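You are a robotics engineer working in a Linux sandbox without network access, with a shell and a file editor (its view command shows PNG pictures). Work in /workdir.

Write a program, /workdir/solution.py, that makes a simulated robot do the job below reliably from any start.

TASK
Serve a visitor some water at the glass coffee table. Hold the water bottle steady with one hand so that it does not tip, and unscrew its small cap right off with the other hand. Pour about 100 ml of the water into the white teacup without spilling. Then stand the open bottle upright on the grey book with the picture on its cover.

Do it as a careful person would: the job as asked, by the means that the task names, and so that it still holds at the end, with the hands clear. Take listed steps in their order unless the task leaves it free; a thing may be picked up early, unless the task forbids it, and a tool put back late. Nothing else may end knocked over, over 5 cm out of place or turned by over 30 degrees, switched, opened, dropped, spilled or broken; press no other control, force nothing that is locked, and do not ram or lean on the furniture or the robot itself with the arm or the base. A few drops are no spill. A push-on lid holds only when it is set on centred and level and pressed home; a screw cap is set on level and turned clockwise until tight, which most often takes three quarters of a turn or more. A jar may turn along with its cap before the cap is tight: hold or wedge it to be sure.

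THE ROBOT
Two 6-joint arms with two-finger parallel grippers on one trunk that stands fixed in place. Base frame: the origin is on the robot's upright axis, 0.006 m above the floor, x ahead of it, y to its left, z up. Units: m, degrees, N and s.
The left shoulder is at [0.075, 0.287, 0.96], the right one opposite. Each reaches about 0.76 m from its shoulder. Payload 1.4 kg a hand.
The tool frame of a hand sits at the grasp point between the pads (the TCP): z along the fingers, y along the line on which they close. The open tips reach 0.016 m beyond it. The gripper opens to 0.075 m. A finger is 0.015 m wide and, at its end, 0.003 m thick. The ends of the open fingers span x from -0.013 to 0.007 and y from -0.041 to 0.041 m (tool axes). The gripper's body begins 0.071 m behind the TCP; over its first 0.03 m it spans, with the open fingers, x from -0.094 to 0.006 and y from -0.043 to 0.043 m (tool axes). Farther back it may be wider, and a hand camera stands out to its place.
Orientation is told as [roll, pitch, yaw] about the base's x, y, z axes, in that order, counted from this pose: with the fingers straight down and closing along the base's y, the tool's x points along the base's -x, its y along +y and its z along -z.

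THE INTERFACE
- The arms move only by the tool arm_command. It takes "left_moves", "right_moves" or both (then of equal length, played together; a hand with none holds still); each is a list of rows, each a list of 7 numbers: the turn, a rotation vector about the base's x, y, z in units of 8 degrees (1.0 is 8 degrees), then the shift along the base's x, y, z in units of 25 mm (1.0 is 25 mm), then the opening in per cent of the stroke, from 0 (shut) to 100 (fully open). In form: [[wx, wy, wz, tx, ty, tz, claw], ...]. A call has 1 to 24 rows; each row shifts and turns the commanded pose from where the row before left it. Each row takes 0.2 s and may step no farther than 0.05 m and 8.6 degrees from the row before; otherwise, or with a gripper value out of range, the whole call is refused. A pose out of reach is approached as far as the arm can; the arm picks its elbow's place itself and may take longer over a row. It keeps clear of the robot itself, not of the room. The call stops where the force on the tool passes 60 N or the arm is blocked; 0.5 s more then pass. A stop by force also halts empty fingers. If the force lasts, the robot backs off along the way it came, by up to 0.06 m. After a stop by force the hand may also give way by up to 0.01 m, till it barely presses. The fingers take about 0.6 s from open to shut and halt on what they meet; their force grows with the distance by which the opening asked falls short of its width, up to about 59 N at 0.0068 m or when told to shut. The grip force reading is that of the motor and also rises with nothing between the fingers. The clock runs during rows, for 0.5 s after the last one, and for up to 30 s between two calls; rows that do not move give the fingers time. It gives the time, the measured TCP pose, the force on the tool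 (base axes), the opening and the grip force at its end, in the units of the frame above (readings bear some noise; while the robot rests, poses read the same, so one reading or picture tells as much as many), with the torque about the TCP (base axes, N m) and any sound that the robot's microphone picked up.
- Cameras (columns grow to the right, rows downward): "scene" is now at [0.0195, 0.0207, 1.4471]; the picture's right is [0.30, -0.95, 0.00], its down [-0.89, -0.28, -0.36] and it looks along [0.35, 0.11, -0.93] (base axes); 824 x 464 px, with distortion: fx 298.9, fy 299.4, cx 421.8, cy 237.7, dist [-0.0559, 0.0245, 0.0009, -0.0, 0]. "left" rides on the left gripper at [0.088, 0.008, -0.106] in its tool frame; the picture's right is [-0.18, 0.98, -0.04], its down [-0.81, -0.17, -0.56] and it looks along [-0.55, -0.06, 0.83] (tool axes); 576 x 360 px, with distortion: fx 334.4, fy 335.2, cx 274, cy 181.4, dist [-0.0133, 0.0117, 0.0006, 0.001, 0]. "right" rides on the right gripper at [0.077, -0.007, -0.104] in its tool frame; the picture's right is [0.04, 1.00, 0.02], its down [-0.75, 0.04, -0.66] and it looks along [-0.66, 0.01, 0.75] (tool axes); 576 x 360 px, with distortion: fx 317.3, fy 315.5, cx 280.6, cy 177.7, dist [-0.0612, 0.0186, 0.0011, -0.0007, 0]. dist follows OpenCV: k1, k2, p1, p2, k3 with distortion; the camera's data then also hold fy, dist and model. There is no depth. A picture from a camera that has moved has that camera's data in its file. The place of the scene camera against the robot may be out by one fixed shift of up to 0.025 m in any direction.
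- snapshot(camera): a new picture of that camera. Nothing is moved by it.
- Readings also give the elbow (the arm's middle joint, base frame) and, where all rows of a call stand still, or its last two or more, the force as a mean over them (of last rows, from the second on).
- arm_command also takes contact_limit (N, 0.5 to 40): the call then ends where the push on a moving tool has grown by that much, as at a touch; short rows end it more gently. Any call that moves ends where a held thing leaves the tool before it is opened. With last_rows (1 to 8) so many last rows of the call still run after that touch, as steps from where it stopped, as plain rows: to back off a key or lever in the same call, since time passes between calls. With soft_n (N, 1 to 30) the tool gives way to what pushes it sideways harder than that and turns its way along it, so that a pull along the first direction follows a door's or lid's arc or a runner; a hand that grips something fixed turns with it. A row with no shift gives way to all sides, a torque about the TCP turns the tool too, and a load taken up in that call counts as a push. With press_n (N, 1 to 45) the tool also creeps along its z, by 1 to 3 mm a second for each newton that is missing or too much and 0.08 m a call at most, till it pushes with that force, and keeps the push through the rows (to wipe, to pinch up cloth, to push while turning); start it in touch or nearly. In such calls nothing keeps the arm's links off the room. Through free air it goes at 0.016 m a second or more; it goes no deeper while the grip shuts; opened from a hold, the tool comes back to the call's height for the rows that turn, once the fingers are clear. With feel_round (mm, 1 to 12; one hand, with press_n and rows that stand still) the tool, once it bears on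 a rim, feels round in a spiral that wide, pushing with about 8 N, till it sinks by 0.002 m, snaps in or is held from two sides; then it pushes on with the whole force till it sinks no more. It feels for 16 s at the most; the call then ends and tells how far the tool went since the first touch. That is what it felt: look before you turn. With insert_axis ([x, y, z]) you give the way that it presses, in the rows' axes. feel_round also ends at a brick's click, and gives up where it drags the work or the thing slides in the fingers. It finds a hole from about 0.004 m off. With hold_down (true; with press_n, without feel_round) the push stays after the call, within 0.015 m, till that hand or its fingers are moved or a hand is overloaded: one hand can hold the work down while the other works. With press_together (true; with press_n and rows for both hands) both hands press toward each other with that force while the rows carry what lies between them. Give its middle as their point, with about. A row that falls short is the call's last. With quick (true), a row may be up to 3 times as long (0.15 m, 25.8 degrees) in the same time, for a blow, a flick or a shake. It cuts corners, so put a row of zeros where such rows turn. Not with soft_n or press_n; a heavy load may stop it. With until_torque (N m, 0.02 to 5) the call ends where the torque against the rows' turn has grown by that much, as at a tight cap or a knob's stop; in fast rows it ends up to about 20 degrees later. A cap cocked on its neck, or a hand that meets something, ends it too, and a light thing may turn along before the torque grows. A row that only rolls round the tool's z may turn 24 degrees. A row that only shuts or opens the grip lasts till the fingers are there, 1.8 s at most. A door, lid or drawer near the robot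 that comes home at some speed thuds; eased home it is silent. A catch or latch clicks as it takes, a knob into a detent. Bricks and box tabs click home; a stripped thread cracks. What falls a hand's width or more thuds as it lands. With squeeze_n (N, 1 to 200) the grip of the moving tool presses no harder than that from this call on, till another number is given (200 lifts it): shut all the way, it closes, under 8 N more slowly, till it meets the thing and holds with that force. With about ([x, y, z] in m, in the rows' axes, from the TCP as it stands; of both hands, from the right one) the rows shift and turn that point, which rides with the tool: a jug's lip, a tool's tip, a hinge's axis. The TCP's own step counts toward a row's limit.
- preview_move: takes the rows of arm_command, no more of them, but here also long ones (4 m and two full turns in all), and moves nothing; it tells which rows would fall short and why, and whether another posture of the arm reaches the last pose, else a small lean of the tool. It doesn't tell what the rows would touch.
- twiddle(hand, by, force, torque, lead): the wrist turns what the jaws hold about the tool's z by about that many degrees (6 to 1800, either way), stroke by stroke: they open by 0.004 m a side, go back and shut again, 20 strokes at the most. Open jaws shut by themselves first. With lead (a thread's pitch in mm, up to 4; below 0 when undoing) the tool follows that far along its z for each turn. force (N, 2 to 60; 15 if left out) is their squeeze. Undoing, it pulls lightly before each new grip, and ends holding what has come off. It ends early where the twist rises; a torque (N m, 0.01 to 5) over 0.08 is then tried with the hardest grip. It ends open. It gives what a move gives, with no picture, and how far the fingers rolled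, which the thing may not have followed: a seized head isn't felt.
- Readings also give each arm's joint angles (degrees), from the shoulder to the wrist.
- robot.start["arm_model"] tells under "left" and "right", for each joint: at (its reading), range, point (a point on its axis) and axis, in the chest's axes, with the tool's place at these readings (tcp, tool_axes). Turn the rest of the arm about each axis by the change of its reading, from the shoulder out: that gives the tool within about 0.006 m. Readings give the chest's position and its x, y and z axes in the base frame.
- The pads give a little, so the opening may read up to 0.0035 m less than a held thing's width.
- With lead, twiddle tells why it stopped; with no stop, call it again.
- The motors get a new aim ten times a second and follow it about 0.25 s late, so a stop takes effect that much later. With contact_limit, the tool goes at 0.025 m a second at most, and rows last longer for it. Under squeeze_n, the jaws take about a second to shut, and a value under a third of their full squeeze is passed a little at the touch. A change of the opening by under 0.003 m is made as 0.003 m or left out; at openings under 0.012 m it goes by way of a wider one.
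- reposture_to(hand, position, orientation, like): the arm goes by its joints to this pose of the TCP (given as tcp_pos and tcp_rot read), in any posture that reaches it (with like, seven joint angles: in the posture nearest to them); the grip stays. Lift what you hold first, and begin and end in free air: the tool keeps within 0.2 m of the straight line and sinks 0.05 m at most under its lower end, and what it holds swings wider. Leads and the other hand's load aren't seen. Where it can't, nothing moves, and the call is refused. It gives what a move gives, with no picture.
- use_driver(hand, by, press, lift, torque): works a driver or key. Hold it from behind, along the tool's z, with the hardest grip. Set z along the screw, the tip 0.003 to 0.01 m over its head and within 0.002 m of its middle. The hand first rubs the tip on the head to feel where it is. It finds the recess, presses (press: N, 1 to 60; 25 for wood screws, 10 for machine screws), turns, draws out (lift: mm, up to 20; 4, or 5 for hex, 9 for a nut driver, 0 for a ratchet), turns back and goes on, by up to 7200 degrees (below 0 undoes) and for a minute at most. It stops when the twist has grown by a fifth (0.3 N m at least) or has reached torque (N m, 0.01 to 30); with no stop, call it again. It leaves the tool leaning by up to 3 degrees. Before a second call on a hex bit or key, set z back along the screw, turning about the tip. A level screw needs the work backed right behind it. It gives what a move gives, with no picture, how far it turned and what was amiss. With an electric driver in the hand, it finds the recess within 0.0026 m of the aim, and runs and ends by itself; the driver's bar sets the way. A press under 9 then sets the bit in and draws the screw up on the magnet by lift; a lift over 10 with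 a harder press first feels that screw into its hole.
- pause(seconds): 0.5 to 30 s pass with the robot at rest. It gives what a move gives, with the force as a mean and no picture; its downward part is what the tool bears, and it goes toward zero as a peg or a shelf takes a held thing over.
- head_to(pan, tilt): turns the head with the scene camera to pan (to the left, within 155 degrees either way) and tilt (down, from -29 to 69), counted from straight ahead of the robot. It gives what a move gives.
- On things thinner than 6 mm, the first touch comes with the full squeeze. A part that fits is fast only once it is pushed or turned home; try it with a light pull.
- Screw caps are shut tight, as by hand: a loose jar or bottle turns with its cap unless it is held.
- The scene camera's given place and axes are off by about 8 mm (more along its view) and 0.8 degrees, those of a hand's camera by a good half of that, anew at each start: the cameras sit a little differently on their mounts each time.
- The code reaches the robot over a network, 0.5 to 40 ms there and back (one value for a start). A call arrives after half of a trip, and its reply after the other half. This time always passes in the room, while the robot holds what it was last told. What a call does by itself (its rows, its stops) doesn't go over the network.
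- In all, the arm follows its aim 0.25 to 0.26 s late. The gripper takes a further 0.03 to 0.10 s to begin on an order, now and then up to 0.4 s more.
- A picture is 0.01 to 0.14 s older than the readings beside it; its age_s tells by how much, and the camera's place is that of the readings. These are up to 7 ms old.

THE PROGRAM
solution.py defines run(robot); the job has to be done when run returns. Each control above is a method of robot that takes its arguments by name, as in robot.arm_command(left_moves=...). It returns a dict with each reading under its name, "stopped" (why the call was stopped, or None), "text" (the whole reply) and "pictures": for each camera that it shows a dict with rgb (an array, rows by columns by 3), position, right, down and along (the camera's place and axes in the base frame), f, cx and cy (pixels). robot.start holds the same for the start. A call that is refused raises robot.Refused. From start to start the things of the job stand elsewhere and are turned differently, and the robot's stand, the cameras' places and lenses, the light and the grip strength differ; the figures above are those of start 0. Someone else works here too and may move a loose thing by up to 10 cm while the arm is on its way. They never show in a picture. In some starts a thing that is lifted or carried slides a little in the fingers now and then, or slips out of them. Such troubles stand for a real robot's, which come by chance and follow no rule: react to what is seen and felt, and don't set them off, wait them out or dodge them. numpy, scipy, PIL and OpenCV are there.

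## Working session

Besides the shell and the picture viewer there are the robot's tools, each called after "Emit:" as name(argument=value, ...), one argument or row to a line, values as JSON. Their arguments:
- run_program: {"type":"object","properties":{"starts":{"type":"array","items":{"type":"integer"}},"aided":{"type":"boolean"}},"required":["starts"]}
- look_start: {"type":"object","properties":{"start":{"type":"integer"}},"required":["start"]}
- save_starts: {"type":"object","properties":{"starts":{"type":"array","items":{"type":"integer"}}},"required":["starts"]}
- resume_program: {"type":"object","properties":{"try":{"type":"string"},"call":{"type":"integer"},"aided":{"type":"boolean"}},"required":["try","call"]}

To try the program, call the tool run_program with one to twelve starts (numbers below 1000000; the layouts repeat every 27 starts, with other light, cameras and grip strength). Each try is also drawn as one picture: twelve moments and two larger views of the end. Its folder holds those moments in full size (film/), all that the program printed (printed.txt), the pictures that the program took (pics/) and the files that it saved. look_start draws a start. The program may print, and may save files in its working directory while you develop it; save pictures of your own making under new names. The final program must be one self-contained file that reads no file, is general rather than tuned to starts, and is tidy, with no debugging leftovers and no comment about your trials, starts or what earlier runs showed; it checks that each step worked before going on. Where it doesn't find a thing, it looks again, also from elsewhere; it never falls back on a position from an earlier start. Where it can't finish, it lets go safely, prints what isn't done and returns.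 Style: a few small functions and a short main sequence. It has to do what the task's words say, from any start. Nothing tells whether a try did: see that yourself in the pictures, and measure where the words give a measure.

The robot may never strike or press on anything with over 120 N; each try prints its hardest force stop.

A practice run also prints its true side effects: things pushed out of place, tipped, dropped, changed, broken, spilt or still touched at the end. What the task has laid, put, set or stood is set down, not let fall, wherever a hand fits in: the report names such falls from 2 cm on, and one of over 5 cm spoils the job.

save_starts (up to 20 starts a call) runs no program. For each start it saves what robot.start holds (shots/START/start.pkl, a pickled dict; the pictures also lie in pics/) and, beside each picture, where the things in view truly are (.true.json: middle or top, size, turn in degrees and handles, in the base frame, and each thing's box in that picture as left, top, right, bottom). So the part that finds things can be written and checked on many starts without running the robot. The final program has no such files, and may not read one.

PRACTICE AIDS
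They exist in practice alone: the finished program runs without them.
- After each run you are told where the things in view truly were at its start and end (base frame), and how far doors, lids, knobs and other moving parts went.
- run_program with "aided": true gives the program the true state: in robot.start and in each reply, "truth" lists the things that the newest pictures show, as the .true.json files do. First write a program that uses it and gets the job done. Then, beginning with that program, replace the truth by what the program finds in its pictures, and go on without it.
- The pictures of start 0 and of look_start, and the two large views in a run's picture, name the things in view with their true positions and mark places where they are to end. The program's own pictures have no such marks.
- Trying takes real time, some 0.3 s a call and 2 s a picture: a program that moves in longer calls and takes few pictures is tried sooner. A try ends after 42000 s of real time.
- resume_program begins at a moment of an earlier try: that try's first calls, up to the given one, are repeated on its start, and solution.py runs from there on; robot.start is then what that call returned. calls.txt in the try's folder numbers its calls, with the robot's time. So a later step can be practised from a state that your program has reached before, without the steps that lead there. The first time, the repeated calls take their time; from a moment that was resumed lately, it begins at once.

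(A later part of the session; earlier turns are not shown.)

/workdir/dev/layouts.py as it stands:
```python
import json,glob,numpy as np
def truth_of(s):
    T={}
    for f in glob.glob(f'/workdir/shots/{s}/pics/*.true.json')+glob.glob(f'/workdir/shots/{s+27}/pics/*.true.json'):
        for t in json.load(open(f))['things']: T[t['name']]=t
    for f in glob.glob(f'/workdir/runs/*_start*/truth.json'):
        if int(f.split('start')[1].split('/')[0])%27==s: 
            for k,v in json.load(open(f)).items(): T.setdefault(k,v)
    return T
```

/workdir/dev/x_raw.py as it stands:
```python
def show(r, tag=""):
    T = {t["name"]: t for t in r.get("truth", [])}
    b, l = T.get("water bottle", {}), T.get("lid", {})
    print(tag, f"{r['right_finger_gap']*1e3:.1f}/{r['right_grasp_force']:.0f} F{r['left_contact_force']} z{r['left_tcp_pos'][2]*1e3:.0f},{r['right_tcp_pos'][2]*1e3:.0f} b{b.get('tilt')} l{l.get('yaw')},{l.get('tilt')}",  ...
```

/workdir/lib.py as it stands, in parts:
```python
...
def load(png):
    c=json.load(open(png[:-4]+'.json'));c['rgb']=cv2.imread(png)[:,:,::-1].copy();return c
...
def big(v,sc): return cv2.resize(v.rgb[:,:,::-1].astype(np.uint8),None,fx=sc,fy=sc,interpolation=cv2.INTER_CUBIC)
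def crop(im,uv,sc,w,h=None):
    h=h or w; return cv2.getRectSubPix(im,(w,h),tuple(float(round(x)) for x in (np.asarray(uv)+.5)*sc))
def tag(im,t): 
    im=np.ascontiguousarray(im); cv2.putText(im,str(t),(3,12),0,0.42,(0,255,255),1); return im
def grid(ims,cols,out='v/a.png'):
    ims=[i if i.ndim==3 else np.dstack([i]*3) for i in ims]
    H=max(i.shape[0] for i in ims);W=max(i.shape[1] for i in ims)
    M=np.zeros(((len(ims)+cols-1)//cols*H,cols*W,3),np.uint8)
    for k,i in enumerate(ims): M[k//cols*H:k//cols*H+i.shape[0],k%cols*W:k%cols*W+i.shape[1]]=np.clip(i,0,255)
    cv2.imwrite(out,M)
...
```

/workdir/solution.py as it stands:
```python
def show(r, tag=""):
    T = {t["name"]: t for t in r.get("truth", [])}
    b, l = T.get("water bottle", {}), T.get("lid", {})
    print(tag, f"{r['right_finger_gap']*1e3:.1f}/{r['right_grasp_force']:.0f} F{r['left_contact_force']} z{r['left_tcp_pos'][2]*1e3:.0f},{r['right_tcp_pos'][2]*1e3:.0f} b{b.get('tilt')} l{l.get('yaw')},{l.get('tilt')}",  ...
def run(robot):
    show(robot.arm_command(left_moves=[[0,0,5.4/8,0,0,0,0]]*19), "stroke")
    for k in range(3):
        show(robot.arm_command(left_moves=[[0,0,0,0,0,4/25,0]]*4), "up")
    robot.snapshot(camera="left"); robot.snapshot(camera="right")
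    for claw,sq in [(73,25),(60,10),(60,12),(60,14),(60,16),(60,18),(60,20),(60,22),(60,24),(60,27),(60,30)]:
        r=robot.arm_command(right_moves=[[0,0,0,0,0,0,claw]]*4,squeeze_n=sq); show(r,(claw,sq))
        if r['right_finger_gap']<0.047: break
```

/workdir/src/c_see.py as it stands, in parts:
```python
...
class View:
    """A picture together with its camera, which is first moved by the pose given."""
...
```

Emit:
resume_program(
  try="040_start117",
  call=141,
  aided=true,
)

```text
start 117: the program ran to its end; ended at 178 s after 17 calls; force stops 0; side effects: water bottle broken; water bottle is still touched; water bottle/cap is still touched; picture: runs/045_start117/film.png
truly, at the start (base frame, m): water bottle middle [0.331, -0.068, 0.513], turned -72.0 degrees; teacup middle [0.403, 0.06, 0.438], turned 172.0 degrees; grey design book middle [0.547, -0.454, 0.457], turned -102.0 degrees; lid middle [0.331, -0.068, 0.617], turned -72.0 degrees; grey design book cover middle [0.549, -0.454, 0.467], turned to -0.0 degrees (shut 0.0, open 175.0)
truly, at the end (base frame, m): water bottle middle [0.407, -0.054, 0.513], turned -53.0 degrees; teacup middle [0.403, 0.06, 0.438], turned 172.0 degrees; grey design book middle [0.547, -0.454, 0.457], turned -102.0 degrees; lid middle [0.405, -0.052, 0.653], turned -114.0 degrees; glass coffee table middle [0.533, -0.245, 0.205], turned -87.0 degrees; black photo book cover middle [0.554, -0.441, 0.444], turned to -0.0 degrees (shut 0.0, open 175.0); black photo book middle [0.556, -0.442, 0.426], turned 74.0 degrees; grey design book cover middle [0.549, -0.454, 0.467], turned to -0.0 degrees (shut 0.0, open 175.0)
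truly, parts that move: grey design book cover turns from 0 (shut) to 175 (open) degrees: -0 at the start, -0 to -0 on the way, -0 at the end; black photo book cover turns from 0 (shut) to 175 (open) degrees: -0 at the start, -0 to -0 on the way, -0 at the end
stroke 56.2/9 F[1.3, -1.4, 0.8] z634,493 b2 l-114.0,3 
up 55.9/8 F[5.1, -4.6, -4.0] z636,493 b0 l-114.0,3 
up 56.2/9 F[1.9, -3.0, -1.2] z650,493 b0 l-114.0,4 
up 56.2/8 F[4.1, -3.5, -2.7] z667,493 b0 l-114.0,4 
(73, 25) 55.5/5 F[-0.7, -0.1, 0.3] z666,493 b0 l-114.0,4 stopped in row 4 (right hand): the held thing left the tool; the commanded pose is now the measured one
(60, 10) 52.4/8 F[-0.1, 0.3, -0.5] z666,493 b0 l-114.0,4 
(60, 12) 52.4/8 F[0.6, -1.1, -1.1] z666,493 b0 l-114.0,4 
(60, 14) 52.1/9 F[0.2, 0.5, -0.9] z666,493 b0 l-114.0,4 
(60, 16) 50.9/13 F[0.1, -0.1, -0.4] z666,493 b0 l-114.0,4 
(60, 18) 50.5/16 F[-0.2, 1.1, -1.5] z666,493 b0 l-114.0,4 
(60, 20) 50.5/15 F[0.0, 0.9, 0.0] z666,493 b0 l-114.0,4 
(60, 22) 50.2/20 F[0.0, -0.2, 0.4] z666,493 b0 l-114.0,4 
(60, 24) 50.2/20 F[0.0, 1.0, -0.2] z666,493 b0 l-114.0,4 
(60, 27) 49.0/25 F[0.4, 0.0, -1.1] z666,493 b0 l-114.0,4 
(60, 30) 48.3/25 F[0.5, 0.1, 0.2] z666,493 b0 l-114.0,4
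```

```bash
cd /workdir && cat dev/x_raw.py - > solution.py <<'P'
def run(robot):
    robot.arm_command(left_moves=[[0,0,5.4/8,0,0,0,0]]*19)
    show(robot.arm_command(left_moves=[[0,0,0,0,0,4/25,0]]*12), "up")
    robot.arm_command(right_moves=[[0,0,0,0,0,0,100]]*4)
    for sq in [2,4,6,8,10,12,14,15,16,17,18,19,20,21,22,24,26,28,30]:
        r=robot.arm_command(right_moves=[[0,0,0,0,0,0,0]]*4,squeeze_n=sq)
        print(f"{sq}:{r['right_finger_gap']*1e3:.1f}/{r['right_grasp_force']:.0f}"+("!" if r['stopped'] else ""),end=' ')
        if r['right_finger_gap']<0.051: break
P
python - <<'P'
import pickle,glob
for d in sorted(glob.glob('runs/0[23]*/log.pkl')):
    if int(d[5:8]) not in (26,28,29,38): continue
    L=pickle.load(open(d,'rb'))
    s=[t['size'] for e in L for t in e['reply'].get('truth',[]) if t['name']=='water bottle']
    print(d[5:-8],s[0] if s else None,end='; ')
P
cat runs/03[0-3]_start11/printed.txt; grep -l "11:" runs/0[01]*/printed.txt
```

```text
026_start0 [0.064, 0.064, 0.213]; 026_start17 [0.064, 0.064, 0.213]; 026_start2 [0.064, 0.064, 0.213]; 026_start23 [0.064, 0.064, 0.213]; 026_start24 [0.064, 0.064, 0.213]; 026_start6 [0.064, 0.064, 0.213]; 028_start13 [0.064, 0.064, 0.213]; 028_start15 [0.064, 0.064, 0.213]; 028_start17 [0.064, 0.064, 0.213]; 028_start23 [0.064, 0.064, 0.213]; 028_start24 [0.064, 0.064, 0.213]; 028_start6 [0.064, 0.064, 0.213]; 029_start11 [0.064, 0.064, 0.213]; 029_start13 [0.064, 0.064, 0.213]; 029_start18 [0.064, 0.064, 0.213]; 029_start20 [0.064, 0.064, 0.213]; 029_start24 [0.064, 0.064, 0.213]; 029_start26 [0.064, 0.064, 0.213]; 038_start55 [0.064, 0.064, 0.213]; 038_start57 [0.064, 0.064, 0.213]; 038_start58 [0.064, 0.064, 0.213]; 038_start61 [0.064, 0.064, 0.213]; 038_start62 [0.064, 0.064, 0.213]; 038_start64 [0.064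, 0.064, 0.213]; 038_start66 [0.064, 0.064, 0.213]; 038_start68 [0.064, 0.064, 0.213]; 038_start70 [0.064, 0.064, 0.213]; 038_start73 [0.064, 0.064, 0.213]; 038_start76 [0.064, 0.064, 0.213]; 038_start79 [0.064, 0.064, 0.213]; [84,25] 63.4/1 63.1/1 63.1/0
[80,25] 60.1/0! 60.5/1 60.5/2
[76,25] 56.5/5! 56.5/5 56.5/5
[100,25] 74.6/0
[76,25] 56.5/6! 56.5/6 56.5/6
[100,25] 74.6/0
[73,25] 55.0/9! 55.0/9 55.0/10
[100,25] 74.8/0
[73,25] 55.0/9 55.0/8 55.0/9
[100,25] 75.0/0
[73,25] 55.7/8 55.7/7 55.7/7
[69,12] 55.7/8 55.7/8 55.7/8
[100,25] 74.6/0
[0,8] 54.6/10 54.6/10 54.6/11
[100,25] 74.6/0
[0,10] 55.2/8 55.2/8 55.2/8
[100,25] 75.0/0
[0,12] 54.8/10 54.8/10 54.8/9
[100,25] 74.8/0
[0,12] 54.8/9 54.8/9 54.8/9
[100,25] 74.8/0
[73,25] 55.2/0! 54.8/0; [73,25] 55.0/2 55.0/1; [73,25] 54.6/2 54.6/2; [0,12] 50.6/10 50.6/10; 
 [0.3707, 0.0601, 0.4846] [73,25] 55.9/0 55.9/0; [0,12] 49.5/10 49.5/11; 
 [0.3718, 0.0662, 0.4854] [73,25] 54.8/1 54.8/0; [0,12] 48.6/11 48.6/12; 
 [0.3721, 0.0706, 0.4859] [73,25] 54.8/0 54.8/0; [0,12] 48.4/12 48.4/11; 
 [0.3619, 0.0442, 0.4789] [73,25] 55.7/0 55.7/0; [0,12] 49.1/12 49.1/12; 
 [0.3587, 0.0373, 0.4776] [73,25] 55.0/0 55.0/0; [0,12] 48.8/12 48.8/12; 
 [0.3592, 0.0336, 0.4769] [73,25] 55.7/0 55.7/0; [0,12] 48.4/12 48.4/11; [-14.4724  30.     115.    ] -5.176775682363631
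0.007
Traceback (most recent call last):
  File "solution.py", line 1293, in run
    try: _run(_Proxy(robot))
         ~~~~^^^^^^^^^^^^^^^
  File "solution.py", line 1303, in _run
    for p in P[2:]: arm.line(p)
                    ~~~~~~~~^^^
  File "solution.py", line 212, in line
    self.follow(between(self.goal, pose), speed, weight)
    ~~~~~~~~~~~^^^^^^^^^^^^^^^^^^^^^^^^^^^^^^^^^^^^^^^^^
  File "solution.py", line 198, in follow
    raise Trouble(f"the {self.name} arm cannot reach that far")
<run_path>.Trouble: the left arm cannot reach that far
[ 54.6475  25.5901 150.    ] 1.0576923076923077
0.0077
[]
```

Emit:
resume_program(
  try="040_start117",
  call=141,
  aided=true,
)

```text
start 117: the program ran to its end; ended at 177 s after 12 calls; force stops 0; side effects: water bottle broken; water bottle is still touched; water bottle/cap is still touched; picture: runs/046_start117/film.png
truly, at the start (base frame, m): water bottle middle [0.331, -0.068, 0.513], turned -72.0 degrees; teacup middle [0.403, 0.06, 0.438], turned 172.0 degrees; grey design book middle [0.547, -0.454, 0.457], turned -102.0 degrees; lid middle [0.331, -0.068, 0.617], turned -72.0 degrees; grey design book cover middle [0.549, -0.454, 0.467], turned to -0.0 degrees (shut 0.0, open 175.0)
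truly, at the end (base frame, m): water bottle middle [0.407, -0.054, 0.513], turned -53.0 degrees; teacup middle [0.403, 0.06, 0.438], turned 172.0 degrees; grey design book middle [0.547, -0.454, 0.457], turned -102.0 degrees; lid middle [0.404, -0.052, 0.639], turned -114.0 degrees; glass coffee table middle [0.533, -0.245, 0.205], turned -87.0 degrees; black photo book cover middle [0.554, -0.441, 0.444], turned to -0.0 degrees (shut 0.0, open 175.0); black photo book middle [0.556, -0.442, 0.426], turned 74.0 degrees; grey design book cover middle [0.549, -0.454, 0.467], turned to -0.0 degrees (shut 0.0, open 175.0)
truly, parts that move: grey design book cover turns from 0 (shut) to 175 (open) degrees: -0 at the start, -0 to -0 on the way, -0 at the end; black photo book cover turns from 0 (shut) to 175 (open) degrees: -0 at the start, -0 to -0 on the way, -0 at the end
up 55.1/3 F[-1.0, 1.8, 0.5] z652,493 b0 l-114.0,4 stopped in row 9 (right hand): the held thing left the tool; the commanded pose is now the measured one
2:57.4/2 4:54.0/4 6:54.0/5 8:51.7/11 10:51.7/11 12:51.7/10 14:51.7/10 15:51.7/11 16:50.9/14
```

```bash
cd /workdir && cat dev/x_raw.py - > solution.py <<'P'
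def run(robot):
    robot.arm_command(left_moves=[[0,0,0,0,0,0,100]]*4+[[0,0,0,0,0,1,100]]*3)
    def f(claw,sq):
        r=robot.arm_command(right_moves=[[0,0,0,0,0,0,claw]]*4,squeeze_n=sq)
        if claw<100: print(f"{claw},{sq}:{r['right_finger_gap']*1e3:.1f}/{r['right_grasp_force']:.0f}"+("!" if r['stopped'] else ""),end=' ')
    def go(d,h):
        r=robot.arm_command(right_moves=[[0,0,0,0.085*d/50,0.996*d/50,h/50,100]]*2); print('\n',r['right_tcp_pos'],end=' ')
    for d,h in [(0,0),(-10,0),(-8,0),(28,0),(-10,-20),(0,-15),(0,55),(0,20),(0,15)]:
        f(100,25); go(d,h)
        for sq in (2,5,10): f(0,sq)
        robot.snapshot(camera="right")
P
```

```text
(no output)
```

Emit:
resume_program(
  try="040_start117",
  call=141,
  aided=true,
)

```text
start 117: the program ran to its end; ended at 228 s after 55 calls; force stops 0; side effects: water bottle is still touched; picture: runs/047_start117/film.png
truly, at the start (base frame, m): water bottle middle [0.331, -0.068, 0.513], turned -72.0 degrees; teacup middle [0.403, 0.06, 0.438], turned 172.0 degrees; grey design book middle [0.547, -0.454, 0.457], turned -102.0 degrees; lid middle [0.331, -0.068, 0.617], turned -72.0 degrees; grey design book cover middle [0.549, -0.454, 0.467], turned to -0.0 degrees (shut 0.0, open 175.0)
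truly, at the end (base frame, m): water bottle middle [0.396, -0.055, 0.513], turned -54.0 degrees; teacup middle [0.403, 0.06, 0.438], turned 172.0 degrees; grey design book middle [0.547, -0.454, 0.457], turned -102.0 degrees; lid middle [0.397, -0.055, 0.619], turned 143.0 degrees; glass coffee table middle [0.533, -0.245, 0.205], turned -87.0 degrees; black photo book cover middle [0.554, -0.441, 0.444], turned to -0.0 degrees (shut 0.0, open 175.0); grey design book cover middle [0.549, -0.454, 0.467], turned to -0.0 degrees (shut 0.0, open 175.0); black photo book middle [0.556, -0.442, 0.426], turned 74.0 degrees
truly, parts that move: grey design book cover turns from 0 (shut) to 175 (open) degrees: -0 at the start, -0 to -0 on the way, -0 at the end; black photo book cover turns from 0 (shut) to 175 (open) degrees: -0 at the start, -0 to -0 on the way, -0 at the end

 [0.3996, -0.0509, 0.4935] 0,2:60.4/2 0,5:56.6/7 0,10:56.6/7 
 [0.3989, -0.0592, 0.4909] 0,2:59.3/2 0,5:55.9/9 0,10:55.9/9 
 [0.3961, -0.0685, 0.4894] 0,2:59.3/3 0,5:55.1/6 0,10:55.9/9 
 [0.3982, -0.0493, 0.492] 0,2:59.3/3 0,5:55.5/8 0,10:55.9/9 
 [0.3997, -0.056, 0.4727] 0,2:59.3/3 0,5:54.3/22 0,10:55.1/12 
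 [0.4015, -0.0552, 0.4612] 0,2:59.3/2 0,5:58.5/4 0,10:57.4/6 
 [0.3907, -0.061, 0.5038] 0,2:60.4/2 0,5:56.2/6 0,10:55.5/14 
 [0.3884, -0.0615, 0.5234] 0,2:61.9/2 0,5:57.4/7 0,10:57.4/7 
 [0.3902, -0.0607, 0.5392] 0,2:60.4/1 0,5:57.0/7 0,10:57.0/7
```

```bash
cd /workdir && cat dev/x_raw.py - > solution.py <<'P'
def run(robot):
    def f(claw,sq):
        r=robot.arm_command(right_moves=[[0,0,0,0,0,0,claw]]*4,squeeze_n=sq)
        if claw<100: print(f"{claw},{sq}:{r['right_finger_gap']*1e3:.1f}/{r['right_grasp_force']:.1f}"+("!" if r['stopped'] else ""),end=' ')
        return r
    f(100,25); f(79,7)
    robot.arm_command(left_moves=[[0,0,5.4/8,0,0,0,0]]*19)
    show(robot.arm_command(left_moves=[[0,0,0,0,0,4/25,0]]*14), "up")
    for claw in (86,84,82,80,79,78,77,76,75,74,73,72,71,70,69,68,66,64):
        f(100,25); r=f(claw,14)
    robot.snapshot(camera="right")
P
```

```text
(no output)
```

Emit:
resume_program(
  try="040_start117",
  call=141,
  aided=true,
)

```text
start 117: the program ran to its end; ended at 232 s after 41 calls; force stops 0; side effects: water bottle is still touched; water bottle/cap is still touched; picture: runs/048_start117/film.png
truly, at the start (base frame, m): water bottle middle [0.331, -0.068, 0.513], turned -72.0 degrees; teacup middle [0.403, 0.06, 0.438], turned 172.0 degrees; grey design book middle [0.547, -0.454, 0.457], turned -102.0 degrees; lid middle [0.331, -0.068, 0.617], turned -72.0 degrees; grey design book cover middle [0.549, -0.454, 0.467], turned to -0.0 degrees (shut 0.0, open 175.0)
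truly, at the end (base frame, m): water bottle middle [0.402, -0.044, 0.532], turned -53.0 degrees; teacup middle [0.403, 0.06, 0.438], turned 172.0 degrees; grey design book middle [0.547, -0.454, 0.457], turned -102.0 degrees; lid middle [0.404, -0.049, 0.638], turned 148.0 degrees; glass coffee table middle [0.533, -0.245, 0.205], turned -87.0 degrees; black photo book cover middle [0.554, -0.441, 0.444], turned to -0.0 degrees (shut 0.0, open 175.0); black photo book middle [0.556, -0.442, 0.426], turned 74.0 degrees; grey design book cover middle [0.549, -0.454, 0.467], turned to -0.0 degrees (shut 0.0, open 175.0)
truly, parts that move: grey design book cover turns from 0 (shut) to 175 (open) degrees: -0 at the start, -0 to -0 on the way, -0 at the end; black photo book cover turns from 0 (shut) to 175 (open) degrees: -0 at the start, -0 to -0 on the way, -0 at the end
79,7:60.0/2.4! up 58.1/3 F[4.7, -4.9, -11.3] z653,501 b2 l148.0,2 
86,14:66.1/0.1 84,14:63.5/0.6 82,14:63.5/0.2 80,14:58.1/2.9 79,14:58.1/2.9 78,14:58.1/2.9! 77,14:58.1/2.2 76,14:56.2/5.4! 75,14:56.2/5.7! 74,14:55.5/7.8! 73,14:54.7/9.0 72,14:55.1/10.1! 71,14:55.1/8.8 70,14:54.3/11.3 69,14:55.1/9.2 68,14:54.7/9.3 66,14:54.7/9.4 64,14:55.1/8.1
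```

```bash
cd /workdir && cat dev/x_raw.py - > solution.py <<'P'
def run(robot):
    def f(claw,sq):
        r=robot.arm_command(right_moves=[[0,0,0,0,0,0,claw]]*4,squeeze_n=sq)
        if claw<100: print(f"{claw},{sq}:{r['right_finger_gap']*1e3:.1f}/{r['right_grasp_force']:.1f}"+("!" if r['stopped'] else ""),end=' ')
        return r
    robot.arm_command(left_moves=[[0,0,5.4/8,0,0,0,0]]*19)
    f(100,25); f(77,7); robot.pause(seconds=2)
    for k in range(5): show(robot.arm_command(left_moves=[[0,0,3/8,0,0,3/25,0]]*4), "up")
    for claw,sq in [(c,14) for c in (84,82,80,78,77,76,75,74,73,72,70,68)]+[(60,17),(60,20),(60,25)]:
        f(100,25); r=f(claw,sq)
    robot.snapshot(camera="right")
P
```

```text
(no output)
```

Emit:
resume_program(
  try="040_start117",
  call=141,
  aided=true,
)

```text
start 117: the program ran to its end; ended at 229 s after 40 calls; force stops 0; side effects: water bottle is still touched; water bottle/cap is still touched; picture: runs/049_start117/film.png
truly, at the start (base frame, m): water bottle middle [0.331, -0.068, 0.513], turned -72.0 degrees; teacup middle [0.403, 0.06, 0.438], turned 172.0 degrees; grey design book middle [0.547, -0.454, 0.457], turned -102.0 degrees; lid middle [0.331, -0.068, 0.617], turned -72.0 degrees; grey design book cover middle [0.549, -0.454, 0.467], turned to -0.0 degrees (shut 0.0, open 175.0)
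truly, at the end (base frame, m): water bottle middle [0.407, -0.054, 0.513], turned -53.0 degrees; teacup middle [0.403, 0.06, 0.438], turned 172.0 degrees; grey design book middle [0.547, -0.454, 0.457], turned -102.0 degrees; lid middle [0.402, -0.051, 0.668], turned -54.0 degrees; glass coffee table middle [0.533, -0.245, 0.205], turned -87.0 degrees; black photo book cover middle [0.554, -0.441, 0.444], turned to -0.0 degrees (shut 0.0, open 175.0); black photo book middle [0.556, -0.442, 0.426], turned 74.0 degrees; grey design book cover middle [0.549, -0.454, 0.467], turned to -0.0 degrees (shut 0.0, open 175.0)
truly, parts that move: grey design book cover turns from 0 (shut) to 175 (open) degrees: -0 at the start, -0 to -0 on the way, -0 at the end; black photo book cover turns from 0 (shut) to 175 (open) degrees: -0 at the start, -0 to -0 on the way, -0 at the end
77,7:58.1/3.9 up 58.1/3 F[3.4, -2.7, -3.0] z635,493 b0 l-102.0,3 
up 58.1/4 F[3.2, -3.2, -2.3] z643,493 b0 l-90.0,4 
up 58.1/4 F[-1.6, 1.8, -1.3] z655,493 b0 l-78.0,5 
up 58.1/4 F[-1.0, 1.9, -1.8] z666,493 b0 l-66.0,5 
up 58.1/4 F[-3.6, 5.2, 0.5] z680,493 b0 l-54.0,5 
84,14:63.1/0.0 82,14:63.1/0.1 80,14:58.5/2.6 78,14:58.1/3.1! 77,14:57.4/5.3! 76,14:57.4/5.6 75,14:55.1/11.9! 74,14:55.9/9.2 73,14:55.9/9.3 72,14:55.9/8.9 70,14:55.9/10.0 68,14:55.9/10.1 60,17:55.1/11.5 60,20:54.3/16.1 60,25:52.4/21.4
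```

```bash
cd /workdir && cat dev/x_raw.py - > solution.py <<'P'
def run(robot):
    def s(r,t=''): print(f"{t}{r['right_finger_gap']*1e3:.1f}/{r['right_grasp_force']:.0f}"+("!" if r['stopped'] else ""),end=' ')
    s(robot.arm_command(left_moves=[[0,0,5.4/8,0,0,0,0]]*19),'stroke ')
    for k in range(4): s(robot.pause(seconds=2))
    for k in range(3): s(robot.arm_command(left_moves=[[0,0,0,0,0,4/25,0]]*4), "up ")
    for k in range(6): s(robot.pause(seconds=2))
    s(robot.arm_command(right_moves=[[0,0,0,0,0,0,73]]*4),'still ')
    for sq in (14,17,20,25): s(robot.arm_command(right_moves=[[0,0,0,0,0,0,73]]*4,squeeze_n=sq),f'sq{sq} ')
    robot.snapshot(camera="right")
P
```

```text
(no output)
```

Emit:
resume_program(
  try="040_start117",
  call=141,
  aided=true,
)

```text
start 117: the program ran to its end; ended at 197 s after 20 calls; force stops 0; side effects: water bottle broken; water bottle is still touched; water bottle/cap is still touched; picture: runs/050_start117/film.png
truly, at the start (base frame, m): water bottle middle [0.331, -0.068, 0.513], turned -72.0 degrees; teacup middle [0.403, 0.06, 0.438], turned 172.0 degrees; grey design book middle [0.547, -0.454, 0.457], turned -102.0 degrees; lid middle [0.331, -0.068, 0.617], turned -72.0 degrees; grey design book cover middle [0.549, -0.454, 0.467], turned to -0.0 degrees (shut 0.0, open 175.0)
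truly, at the end (base frame, m): water bottle middle [0.407, -0.054, 0.513], turned -53.0 degrees; teacup middle [0.403, 0.06, 0.438], turned 172.0 degrees; grey design book middle [0.547, -0.454, 0.457], turned -102.0 degrees; lid middle [0.403, -0.05, 0.645], turned -114.0 degrees; glass coffee table middle [0.533, -0.245, 0.205], turned -87.0 degrees; black photo book cover middle [0.554, -0.441, 0.444], turned to -0.0 degrees (shut 0.0, open 175.0); black photo book middle [0.556, -0.442, 0.426], turned 74.0 degrees; grey design book cover middle [0.549, -0.454, 0.467], turned to -0.0 degrees (shut 0.0, open 175.0)
truly, parts that move: grey design book cover turns from 0 (shut) to 175 (open) degrees: -0 at the start, -0 to -0 on the way, -0 at the end; black photo book cover turns from 0 (shut) to 175 (open) degrees: -0 at the start, -0 to -0 on the way, -0 at the end
stroke 56.2/9 56.2/9 56.2/8 56.2/9 56.2/9 up 55.9/9 up 55.1/5! up 54.7/3 54.7/3 54.7/3 54.7/4 54.7/3 54.7/3 54.7/3 still 54.7/3! sq14 54.7/3 sq17 54.7/3 sq20 54.7/3 sq25 54.7/3
```

```bash
cd /workdir && cat > dev/x_t.py <<'P'
def run(robot):
    def s(r,t=''): print(f"{t}{r['right_finger_gap']*1e3:.1f}/{r['right_grasp_force']:.0f},{r['left_finger_gap']*1e3:.1f}/{r['left_grasp_force']:.0f},z{r['left_tcp_pos'][2]*1e3:.0f}"+("!" if r['stopped'] else ""),*[l for l in r["text"].split("\n") if "sound" in l],end=' ')
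    def L(claw,sq): s(robot.arm_command(left_moves=[[0,0,0,0,0,0,claw]]*4,squeeze_n=sq),'L')
    def R(claw,sq): s(robot.arm_command(right_moves=[[0,0,0,0,0,0,claw]]*4,squeeze_n=sq),'R')
    s(robot.arm_command(left_moves=[[0,0,5.4/8,0,0,0,0]]*19),'stroke ')
    if T==2: R(100,25); R(77,7)
    if T==4: L(70,25); L(0,6)
    if T==5: R(100,25); R(73,14)
    for k in range(3): s(robot.arm_command(left_moves=[[0,0,3/8*(T==1),0,0,4/25,0]]*4), "up ")
    robot.snapshot(camera="left"); R(100,25); R(0,10)
P
(echo T=1; cat dev/x_t.py) > solution.py
```

```text
(no output)
```

Emit:
resume_program(
  try="040_start117",
  call=141,
)

```text
start 117: the program ran to its end; ended at 167 s after 7 calls; force stops 0; side effects: water bottle is still touched; water bottle/cap is still touched; picture: runs/051_start117/film.png
truly, at the start (base frame, m): water bottle middle [0.331, -0.068, 0.513], turned -72.0 degrees; teacup middle [0.403, 0.06, 0.438], turned 172.0 degrees; grey design book middle [0.547, -0.454, 0.457], turned -102.0 degrees; lid middle [0.331, -0.068, 0.617], turned -72.0 degrees; grey design book cover middle [0.549, -0.454, 0.467], turned to -0.0 degrees (shut 0.0, open 175.0)
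truly, at the end (base frame, m): water bottle middle [0.407, -0.053, 0.513], turned -53.0 degrees; teacup middle [0.403, 0.06, 0.438], turned 172.0 degrees; grey design book middle [0.547, -0.454, 0.457], turned -102.0 degrees; lid middle [0.401, -0.048, 0.651], turned -78.0 degrees; glass coffee table middle [0.533, -0.245, 0.205], turned -87.0 degrees; black photo book cover middle [0.554, -0.441, 0.444], turned to -0.0 degrees (shut 0.0, open 175.0); black photo book middle [0.556, -0.442, 0.426], turned 74.0 degrees; grey design book cover middle [0.549, -0.454, 0.467], turned to -0.0 degrees (shut 0.0, open 175.0)
truly, parts that move: grey design book cover turns from 0 (shut) to 175 (open) degrees: -0 at the start, -0 to -0 on the way, -0 at the end; black photo book cover turns from 0 (shut) to 175 (open) degrees: -0 at the start, -0 to -0 on the way, -0 at the end
stroke 56.2/9,30.8/17,z634 up 56.2/9,30.8/17,z637 up 56.2/8,30.8/17,z648 up 56.2/9,30.8/17,z665 R74.9/0,30.8/17,z665 R57.0/6,30.8/16,z665
```

```bash
cd /workdir && (echo T=4; cat dev/x_t.py) > solution.py
```

```text
(no output)
```

Emit:
resume_program(
  try="040_start117",
  call=141,
)

```text
start 117: the program ran to its end; ended at 172 s after 9 calls; force stops 0; side effects: water bottle is still touched; water bottle/cap is still touched; picture: runs/052_start117/film.png
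truly, at the start (base frame, m): water bottle middle [0.331, -0.068, 0.513], turned -72.0 degrees; teacup middle [0.403, 0.06, 0.438], turned 172.0 degrees; grey design book middle [0.547, -0.454, 0.457], turned -102.0 degrees; lid middle [0.331, -0.068, 0.617], turned -72.0 degrees; grey design book cover middle [0.549, -0.454, 0.467], turned to -0.0 degrees (shut 0.0, open 175.0)
truly, at the end (base frame, m): water bottle middle [0.408, -0.054, 0.513], turned -53.0 degrees; teacup middle [0.403, 0.06, 0.438], turned 172.0 degrees; grey design book middle [0.547, -0.454, 0.457], turned -102.0 degrees; lid middle [0.404, -0.051, 0.654], turned -113.0 degrees; glass coffee table middle [0.533, -0.245, 0.205], turned -87.0 degrees; black photo book cover middle [0.554, -0.441, 0.444], turned to -0.0 degrees (shut 0.0, open 175.0); black photo book middle [0.556, -0.442, 0.426], turned 74.0 degrees; grey design book cover middle [0.549, -0.454, 0.467], turned to -0.0 degrees (shut 0.0, open 175.0)
truly, parts that move: grey design book cover turns from 0 (shut) to 175 (open) degrees: -0 at the start, -0 to -0 on the way, -0 at the end; black photo book cover turns from 0 (shut) to 175 (open) degrees: -0 at the start, -0 to -0 on the way, -0 at the end
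stroke 56.2/9,30.8/17,z634 L56.2/9,52.4/0,z634 L56.2/8,30.8/7,z633 up 56.2/9,30.8/8,z636 up 56.2/9,30.8/7,z651 up 56.2/9,30.8/7,z668 R74.9/0,30.8/7,z668 R56.6/7,30.8/7,z668
```

```bash
cd /workdir && sed -i 's/    if T==5.*/    if T==6: L(0,10)\n    if T==7: L(70,25); L(0,30)/' dev/x_t.py && (echo T=6; cat dev/x_t.py) > solution.py
```

```text
(no output)
```

Emit:
resume_program(
  try="040_start117",
  call=141,
)

```text
start 117: the program ran to its end; ended at 171 s after 8 calls; force stops 0; side effects: water bottle broken; water bottle is still touched; water bottle/cap is still touched; picture: runs/053_start117/film.png
truly, at the start (base frame, m): water bottle middle [0.331, -0.068, 0.513], turned -72.0 degrees; teacup middle [0.403, 0.06, 0.438], turned 172.0 degrees; grey design book middle [0.547, -0.454, 0.457], turned -102.0 degrees; lid middle [0.331, -0.068, 0.617], turned -72.0 degrees; grey design book cover middle [0.549, -0.454, 0.467], turned to -0.0 degrees (shut 0.0, open 175.0)
truly, at the end (base frame, m): water bottle middle [0.407, -0.053, 0.513], turned -53.0 degrees; teacup middle [0.403, 0.06, 0.438], turned 172.0 degrees; grey design book middle [0.547, -0.454, 0.457], turned -102.0 degrees; lid middle [0.404, -0.052, 0.645], turned -114.0 degrees; glass coffee table middle [0.533, -0.245, 0.205], turned -87.0 degrees; black photo book cover middle [0.554, -0.441, 0.444], turned to -0.0 degrees (shut 0.0, open 175.0); black photo book middle [0.556, -0.442, 0.426], turned 74.0 degrees; grey design book cover middle [0.549, -0.454, 0.467], turned to -0.0 degrees (shut 0.0, open 175.0)
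truly, parts that move: grey design book cover turns from 0 (shut) to 175 (open) degrees: -0 at the start, -0 to -0 on the way, -0 at the end; black photo book cover turns from 0 (shut) to 175 (open) degrees: -0 at the start, -0 to -0 on the way, -0 at the end
stroke 56.2/9,30.8/17,z634 L56.2/9,30.8/12,z634 up 54.7/2,30.8/13,z636! up 55.1/3,30.8/12,z644 up 55.1/3,30.8/13,z660 R74.9/0,30.8/12,z660 R52.1/10,30.8/13,z660
```

```bash
cd /workdir && (echo T=7; cat dev/x_t.py) > solution.py
```

```text
(no output)
```

Emit:
resume_program(
  try="040_start117",
  call=141,
)

```text
start 117: the program ran to its end; ended at 171 s after 9 calls; force stops 0; side effects: water bottle broken; water bottle is still touched; water bottle/cap is still touched; picture: runs/054_start117/film.png
truly, at the start (base frame, m): water bottle middle [0.331, -0.068, 0.513], turned -72.0 degrees; teacup middle [0.403, 0.06, 0.438], turned 172.0 degrees; grey design book middle [0.547, -0.454, 0.457], turned -102.0 degrees; lid middle [0.331, -0.068, 0.617], turned -72.0 degrees; grey design book cover middle [0.549, -0.454, 0.467], turned to -0.0 degrees (shut 0.0, open 175.0)
truly, at the end (base frame, m): water bottle middle [0.408, -0.054, 0.513], turned -53.0 degrees; teacup middle [0.403, 0.06, 0.438], turned 172.0 degrees; grey design book middle [0.547, -0.454, 0.457], turned -102.0 degrees; lid middle [0.405, -0.052, 0.659], turned -113.0 degrees; glass coffee table middle [0.533, -0.245, 0.205], turned -87.0 degrees; black photo book cover middle [0.554, -0.441, 0.444], turned to -0.0 degrees (shut 0.0, open 175.0); black photo book middle [0.556, -0.442, 0.426], turned 74.0 degrees; grey design book cover middle [0.549, -0.454, 0.467], turned to -0.0 degrees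 (shut 0.0, open 175.0)
truly, parts that move: grey design book cover turns from 0 (shut) to 175 (open) degrees: -0 at the start, -0 to -0 on the way, -0 at the end; black photo book cover turns from 0 (shut) to 175 (open) degrees: -0 at the start, -0 to -0 on the way, -0 at the end
stroke 56.2/9,30.8/17,z634 L56.2/9,52.4/0,z634 L54.3/0,30.4/29,z631! up 55.1/2,30.4/29,z639 up 55.1/3,30.4/29,z654 up 55.1/3,30.4/29,z671 R74.9/0,30.4/29,z671 R51.7/10,30.4/29,z671
```

```bash
cd /workdir && sed -i 's/    if T==7.*/    if T==8: L(70,25); s(robot.arm_command(left_moves=[[0,0,0,0,0,3\/25,70]]*3)); L(0,30); robot.snapshot(camera="left")/' dev/x_t.py && (echo T=8; cat dev/x_t.py) > solution.py
```

```text
(no output)
```

Emit:
resume_program(
  try="040_start117",
  call=141,
)

```text
start 117: the program ran to its end; ended at 172 s after 11 calls; force stops 0; side effects: water bottle broken; water bottle is still touched; water bottle/cap is still touched; picture: runs/055_start117/film.png
truly, at the start (base frame, m): water bottle middle [0.331, -0.068, 0.513], turned -72.0 degrees; teacup middle [0.403, 0.06, 0.438], turned 172.0 degrees; grey design book middle [0.547, -0.454, 0.457], turned -102.0 degrees; lid middle [0.331, -0.068, 0.617], turned -72.0 degrees; grey design book cover middle [0.549, -0.454, 0.467], turned to -0.0 degrees (shut 0.0, open 175.0)
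truly, at the end (base frame, m): water bottle middle [0.408, -0.054, 0.513], turned -53.0 degrees; teacup middle [0.403, 0.06, 0.438], turned 172.0 degrees; grey design book middle [0.547, -0.454, 0.457], turned -102.0 degrees; lid middle [0.406, -0.052, 0.659], turned -112.0 degrees; glass coffee table middle [0.533, -0.245, 0.205], turned -87.0 degrees; black photo book cover middle [0.554, -0.441, 0.444], turned to -0.0 degrees (shut 0.0, open 175.0); black photo book middle [0.556, -0.442, 0.426], turned 74.0 degrees; grey design book cover middle [0.549, -0.454, 0.467], turned to -0.0 degrees (shut 0.0, open 175.0)
truly, parts that move: grey design book cover turns from 0 (shut) to 175 (open) degrees: -0 at the start, -0 to -0 on the way, -0 at the end; black photo book cover turns from 0 (shut) to 175 (open) degrees: -0 at the start, -0 to -0 on the way, -0 at the end
stroke 56.2/9,30.8/17,z634 L56.2/9,52.4/0,z634 56.2/8,52.4/0,z634 L54.3/1,30.8/30,z632! up 55.1/3,30.8/30,z640 up 55.1/3,30.8/30,z657 up 55.1/2,30.8/30,z671 R74.9/0,30.8/29,z672 R52.1/10,30.8/30,z672
```

```bash
cd /workdir && python - <<'P'
exec(open('lib.py').read())
ims=[]
for d in ('043','042','054','055'):
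    for p in sorted(glob.glob(f'runs/{d}_start117/pics/*left.png'))[-(2 if d=='055' else 1):]:
        ims.append(tag(crop(big(View(load(p)),2),(285,215),2,290),p[5:8]+p[-13:]))
grid(ims,5)
P
```

```text
(no output)
```

View /workdir/v/a.png

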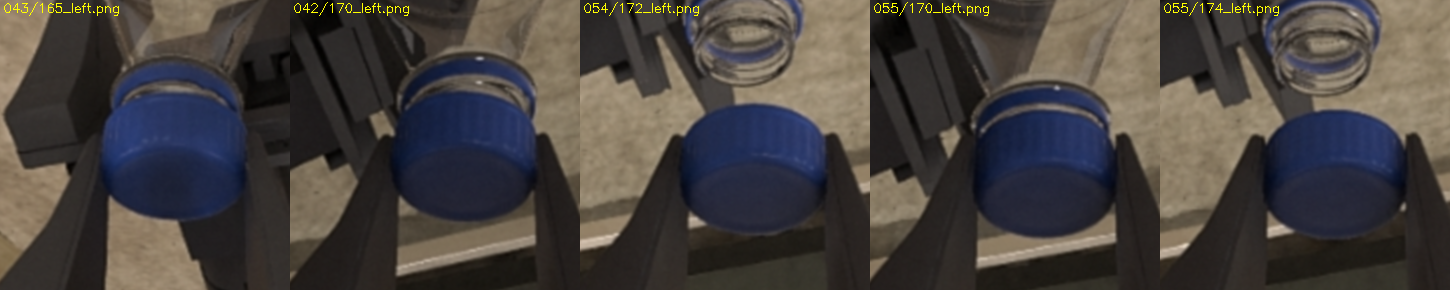

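```bash
cd /workdir && cat dev/x_raw.py - > solution.py <<'P'
def run(robot):
    def L(claw,sq): r=robot.arm_command(left_moves=[[0,0,0,0,0,0,claw]]*4,squeeze_n=sq); print(r['left_finger_gap'],r['left_grasp_force'])
    def R(claw,sq): show(robot.arm_command(right_moves=[[0,0,0,0,0,0,claw]]*4,squeeze_n=sq),'R')
    for sq in (4,7):
        L(70,25); L(0,sq)
        show(robot.arm_command(left_moves=[[0,0,5/8,0,0,0,0]]*6),'fwd30')
        show(robot.arm_command(left_moves=[[0,0,0,0,0,4/25,0]]*4),'up')
        show(robot.arm_command(left_moves=[[0,0,-5/8,0,0,-16/150,0]]*6),'back30')
    L(70,25); L(0,9)
    show(robot.arm_command(left_moves=[[0,0,5/8,0,0,0,0]]*10+[[0,0,5/8,0,0,1.6/25,0]]*10),'stroke')
    show(robot.arm_command(left_moves=[[0,0,0,0,0,4/25,0]]*4),'up')
    R(100,25); R(0,10)
P
```

```text
(no output)
```

Emit:
resume_program(
  try="040_start117",
  call=141,
  aided=true,
)

```text
start 117: the program ran to its end; ended at 186 s after 16 calls; force stops 0; side effects: water bottle broken; water bottle is still touched; water bottle/cap is still touched; picture: runs/056_start117/film.png
truly, at the start (base frame, m): water bottle middle [0.331, -0.068, 0.513], turned -72.0 degrees; teacup middle [0.403, 0.06, 0.438], turned 172.0 degrees; grey design book middle [0.547, -0.454, 0.457], turned -102.0 degrees; lid middle [0.331, -0.068, 0.617], turned -72.0 degrees; grey design book cover middle [0.549, -0.454, 0.467], turned to -0.0 degrees (shut 0.0, open 175.0)
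truly, at the end (base frame, m): water bottle middle [0.406, -0.054, 0.513], turned -52.0 degrees; teacup middle [0.403, 0.06, 0.438], turned 172.0 degrees; grey design book middle [0.547, -0.454, 0.457], turned -102.0 degrees; lid middle [0.402, -0.051, 0.642], turned -114.0 degrees; glass coffee table middle [0.533, -0.245, 0.205], turned -87.0 degrees; black photo book cover middle [0.554, -0.441, 0.444], turned to -0.0 degrees (shut 0.0, open 175.0); black photo book middle [0.556, -0.442, 0.426], turned 74.0 degrees; grey design book cover middle [0.549, -0.454, 0.467], turned to -0.0 degrees (shut 0.0, open 175.0)
truly, parts that move: grey design book cover turns from 0 (shut) to 175 (open) degrees: -0 at the start, -0 to -0 on the way, -0 at the end; black photo book cover turns from 0 (shut) to 175 (open) degrees: -0 at the start, -0 to -0 on the way, -0 at the end
0.0524 0.1
0.0312 3.1
fwd30 56.2/8 F[-0.4, 0.4, 0.2] z631,493 b2 l173.0,2 
up 56.2/8 F[5.3, -5.3, -5.1] z632,493 b0 l174.0,0 
back30 56.2/9 F[-4.4, 3.5, 1.8] z630,493 b0 l145.0,0 
0.0521 0.1
0.0312 5.1
fwd30 55.9/8 F[-3.9, 4.2, 4.0] z630,493 b0 l174.0,0 
up 56.2/8 F[3.7, -3.7, -5.2] z631,493 b0 l175.0,0 
back30 55.9/9 F[-2.2, 2.4, 1.1] z630,493 b0 l146.0,1 
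0.0521 0.0
0.0319 0.3
stroke 54.7/3 F[-0.8, 1.6, -0.7] z640,492 b0 l-114.0,3 
up 54.7/2 F[6.2, -7.6, -6.0] z656,492 b0 l-114.0,3 
R 74.9/0 F[3.0, -4.0, -2.9] z656,492 b0 l-114.0,3 
R 52.4/6 F[3.3, -3.8, -4.0] z656,492 b0 l-114.0,3
```

```bash
cd /workdir && sed -i 's/    if T==8.*/    if T==9: R(100,25); L(70,25); L(0,30)\n    if T==10: R(100,25); R(77,7); L(70,25); L(0,30)/' dev/x_t.py && (echo T=9; cat dev/x_t.py) > solution.py
```

```text
(no output)
```

Emit:
resume_program(
  try="040_start117",
  call=141,
)

```text
start 117: the program ran to its end; ended at 172 s after 10 calls; force stops 0; side effects: water bottle is still touched; water bottle/cap is still touched; picture: runs/057_start117/film.png
truly, at the start (base frame, m): water bottle middle [0.331, -0.068, 0.513], turned -72.0 degrees; teacup middle [0.403, 0.06, 0.438], turned 172.0 degrees; grey design book middle [0.547, -0.454, 0.457], turned -102.0 degrees; lid middle [0.331, -0.068, 0.617], turned -72.0 degrees; grey design book cover middle [0.549, -0.454, 0.467], turned to -0.0 degrees (shut 0.0, open 175.0)
truly, at the end (base frame, m): water bottle middle [0.408, -0.052, 0.513], turned -53.0 degrees; teacup middle [0.403, 0.06, 0.438], turned 172.0 degrees; grey design book middle [0.547, -0.454, 0.457], turned -102.0 degrees; lid middle [0.404, -0.051, 0.653], turned -112.0 degrees; glass coffee table middle [0.533, -0.245, 0.205], turned -87.0 degrees; black photo book cover middle [0.554, -0.441, 0.444], turned to -0.0 degrees (shut 0.0, open 175.0); black photo book middle [0.556, -0.442, 0.426], turned 74.0 degrees; grey design book cover middle [0.549, -0.454, 0.467], turned to -0.0 degrees (shut 0.0, open 175.0)
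truly, parts that move: grey design book cover turns from 0 (shut) to 175 (open) degrees: -0 at the start, -0 to -0 on the way, -0 at the end; black photo book cover turns from 0 (shut) to 175 (open) degrees: -0 at the start, -0 to -0 on the way, -0 at the end
stroke 56.2/9,30.8/17,z634 R74.9/0,30.8/17,z634 L74.9/0,52.4/0,z633 L74.9/0,30.4/29,z633 up 74.9/0,30.4/28,z635 up 74.9/0,30.4/29,z653 up 74.9/0,30.4/28,z667 R74.9/0,30.4/29,z667 R57.0/7,30.4/28,z667
```

```bash
cd /workdir && (echo T=10; cat dev/x_t.py) > solution.py
```

```text
(no output)
```

Emit:
resume_program(
  try="040_start117",
  call=141,
)

```text
start 117: the program ran to its end; ended at 174 s after 11 calls; force stops 0; side effects: water bottle is still touched; water bottle/cap is still touched; picture: runs/058_start117/film.png
truly, at the start (base frame, m): water bottle middle [0.331, -0.068, 0.513], turned -72.0 degrees; teacup middle [0.403, 0.06, 0.438], turned 172.0 degrees; grey design book middle [0.547, -0.454, 0.457], turned -102.0 degrees; lid middle [0.331, -0.068, 0.617], turned -72.0 degrees; grey design book cover middle [0.549, -0.454, 0.467], turned to -0.0 degrees (shut 0.0, open 175.0)
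truly, at the end (base frame, m): water bottle middle [0.407, -0.054, 0.513], turned -52.0 degrees; teacup middle [0.403, 0.06, 0.438], turned 172.0 degrees; grey design book middle [0.547, -0.454, 0.457], turned -102.0 degrees; lid middle [0.405, -0.051, 0.656], turned -115.0 degrees; glass coffee table middle [0.533, -0.245, 0.205], turned -87.0 degrees; black photo book cover middle [0.554, -0.441, 0.444], turned to -0.0 degrees (shut 0.0, open 175.0); black photo book middle [0.556, -0.442, 0.426], turned 74.0 degrees; grey design book cover middle [0.549, -0.454, 0.467], turned to -0.0 degrees (shut 0.0, open 175.0)
truly, parts that move: grey design book cover turns from 0 (shut) to 175 (open) degrees: -0 at the start, -0 to -0 on the way, -0 at the end; black photo book cover turns from 0 (shut) to 175 (open) degrees: -0 at the start, -0 to -0 on the way, -0 at the end
stroke 56.2/9,30.8/17,z634 R74.9/0,30.8/17,z634 R58.1/4,30.8/16,z634 L58.1/4,52.4/0,z633 L58.1/4,30.4/29,z632 up 58.1/4,30.4/29,z638 up 58.1/4,30.4/28,z651 up 58.1/3,30.4/28,z667 R74.9/0,30.4/29,z667 R57.0/7,30.4/28,z667
```

```bash
cd /workdir && cat > solution.py <<'P'
def run(robot):
    def s(r,t=''): print(f"{t}{r['right_finger_gap']*1e3:.1f}/{r['right_grasp_force']:.0f},{r['left_finger_gap']*1e3:.1f}/{r['left_grasp_force']:.0f},z{r['left_tcp_pos'][2]*1e3:.0f},{r['right_tcp_pos'][2]*1e3:.0f}"+("!" if r['stopped'] else ""),end=' ')
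    def L(claw,sq): s(robot.arm_command(left_moves=[[0,0,0,0,0,0,claw]]*4,squeeze_n=sq),'L')
    def R(claw,sq): s(robot.arm_command(right_moves=[[0,0,0,0,0,0,claw]]*4,squeeze_n=sq),'R')
    R(73,25); R(77,14); L(70,25); L(0,12)
    s(robot.arm_command(left_moves=[[0,0,0,0,0,5/25,0]]*6), "pull "); s(robot.arm_command(left_moves=[[0,0,0,0,0,-5/25,0]]*6), "back ")
    s(robot.arm_command(left_moves=[[0,0,5.4/8,0,0,0,0]]*19),'stroke ')
    L(70,25); L(0,30)
    for k in range(3): s(robot.arm_command(left_moves=[[0,0,0,0,0,4/25,0]]*4), "up ")
    R(73,14); R(100,25); R(0,10)
P
```

```text
(no output)
```

Emit:
resume_program(
  try="040_start117",
  call=141,
)

```text
start 117: the program ran to its end; ended at 181 s after 15 calls; force stops 0; side effects: water bottle broken; water bottle is still touched; water bottle/cap is still touched; picture: runs/059_start117/film.png
truly, at the start (base frame, m): water bottle middle [0.331, -0.068, 0.513], turned -72.0 degrees; teacup middle [0.403, 0.06, 0.438], turned 172.0 degrees; grey design book middle [0.547, -0.454, 0.457], turned -102.0 degrees; lid middle [0.331, -0.068, 0.617], turned -72.0 degrees; grey design book cover middle [0.549, -0.454, 0.467], turned to -0.0 degrees (shut 0.0, open 175.0)
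truly, at the end (base frame, m): water bottle middle [0.405, -0.048, 0.529], turned -51.0 degrees; teacup middle [0.403, 0.06, 0.438], turned 172.0 degrees; grey design book middle [0.547, -0.454, 0.457], turned -102.0 degrees; lid middle [0.406, -0.05, 0.635], turned 169.0 degrees; glass coffee table middle [0.533, -0.245, 0.205], turned -87.0 degrees; black photo book cover middle [0.554, -0.441, 0.444], turned to -0.0 degrees (shut 0.0, open 175.0); black photo book middle [0.556, -0.442, 0.426], turned 74.0 degrees; grey design book cover middle [0.549, -0.454, 0.467], turned to -0.0 degrees (shut 0.0, open 175.0)
truly, parts that move: grey design book cover turns from 0 (shut) to 175 (open) degrees: -0 at the start, -0 to -0 on the way, -0 at the end; black photo book cover turns from 0 (shut) to 175 (open) degrees: -0 at the start, -0 to -0 on the way, -0 at the end
R55.9/9,30.8/17,z633,494! R57.4/0,30.8/17,z633,493 L57.8/2,52.4/0,z633,493 L58.1/3,30.8/12,z633,493 pull 57.8/2,30.8/12,z633,493! back 58.5/6,30.8/12,z631,493 stroke 58.1/5,30.8/12,z634,493! L57.8/2,52.8/0,z633,493! L57.8/1,30.4/29,z632,493 up 57.8/2,30.4/30,z634,493 up 57.8/2,30.8/29,z638,496 up 57.8/2,30.8/30,z649,500 R55.5/2,30.8/30,z648,496! R74.9/0,30.8/29,z648,496 R51.7/10,30.4/29,z648,496
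```

```bash
cd /workdir && sed -i 's/    if T==9.*/    if T==5: R(100,25); R(73,14); L(70,25); L(0,30)\n    if T==11: R(100,25); robot.arm_command(right_moves=[[0,0,0,0,-6\/25,0,100]]*2); R(73,14); L(70,25); L(0,30)/' dev/x_t.py && (echo T=5; cat dev/x_t.py) > solution.py; python - <<'P'
exec(open('lib.py').read())
ims=[]
P=[sorted(glob.glob('runs/043_start117/pics/*right.png'))[-1],sorted(glob.glob('runs/041_start117/pics/*right.png'))[-1],sorted(glob.glob('runs/042_start117/pics/*right.png'))[-1],sorted(glob.glob('runs/042_start117/pics/*left.png'))[-1]]
grid([tag(big(View(load(p)),1),p) for p in P],2)
P
```

```text
(no output)
```

Emit:
resume_program(
  try="040_start117",
  call=141,
)

```text
start 117: the program ran to its end; ended at 174 s after 11 calls; force stops 0; side effects: water bottle is still touched; water bottle/cap is still touched; picture: runs/060_start117/film.png
truly, at the start (base frame, m): water bottle middle [0.331, -0.068, 0.513], turned -72.0 degrees; teacup middle [0.403, 0.06, 0.438], turned 172.0 degrees; grey design book middle [0.547, -0.454, 0.457], turned -102.0 degrees; lid middle [0.331, -0.068, 0.617], turned -72.0 degrees; grey design book cover middle [0.549, -0.454, 0.467], turned to -0.0 degrees (shut 0.0, open 175.0)
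truly, at the end (base frame, m): water bottle middle [0.407, -0.054, 0.513], turned -53.0 degrees; teacup middle [0.403, 0.06, 0.438], turned 172.0 degrees; grey design book middle [0.547, -0.454, 0.457], turned -102.0 degrees; lid middle [0.404, -0.051, 0.652], turned -114.0 degrees; glass coffee table middle [0.533, -0.245, 0.205], turned -87.0 degrees; black photo book cover middle [0.554, -0.441, 0.444], turned to -0.0 degrees (shut 0.0, open 175.0); black photo book middle [0.556, -0.442, 0.426], turned 74.0 degrees; grey design book cover middle [0.549, -0.454, 0.467], turned to -0.0 degrees (shut 0.0, open 175.0)
truly, parts that move: grey design book cover turns from 0 (shut) to 175 (open) degrees: -0 at the start, -0 to -0 on the way, -0 at the end; black photo book cover turns from 0 (shut) to 175 (open) degrees: -0 at the start, -0 to -0 on the way, -0 at the end
stroke 56.2/9,30.8/17,z634 R74.9/0,30.8/17,z634 R55.9/9,30.8/16,z634 L55.9/9,52.4/0,z634 L55.9/9,30.4/28,z633 up 55.9/8,30.4/28,z638 up 55.9/9,30.4/28,z652 up 55.9/9,30.4/28,z666 R74.9/0,30.4/28,z666 R57.0/6,30.4/27,z666
```

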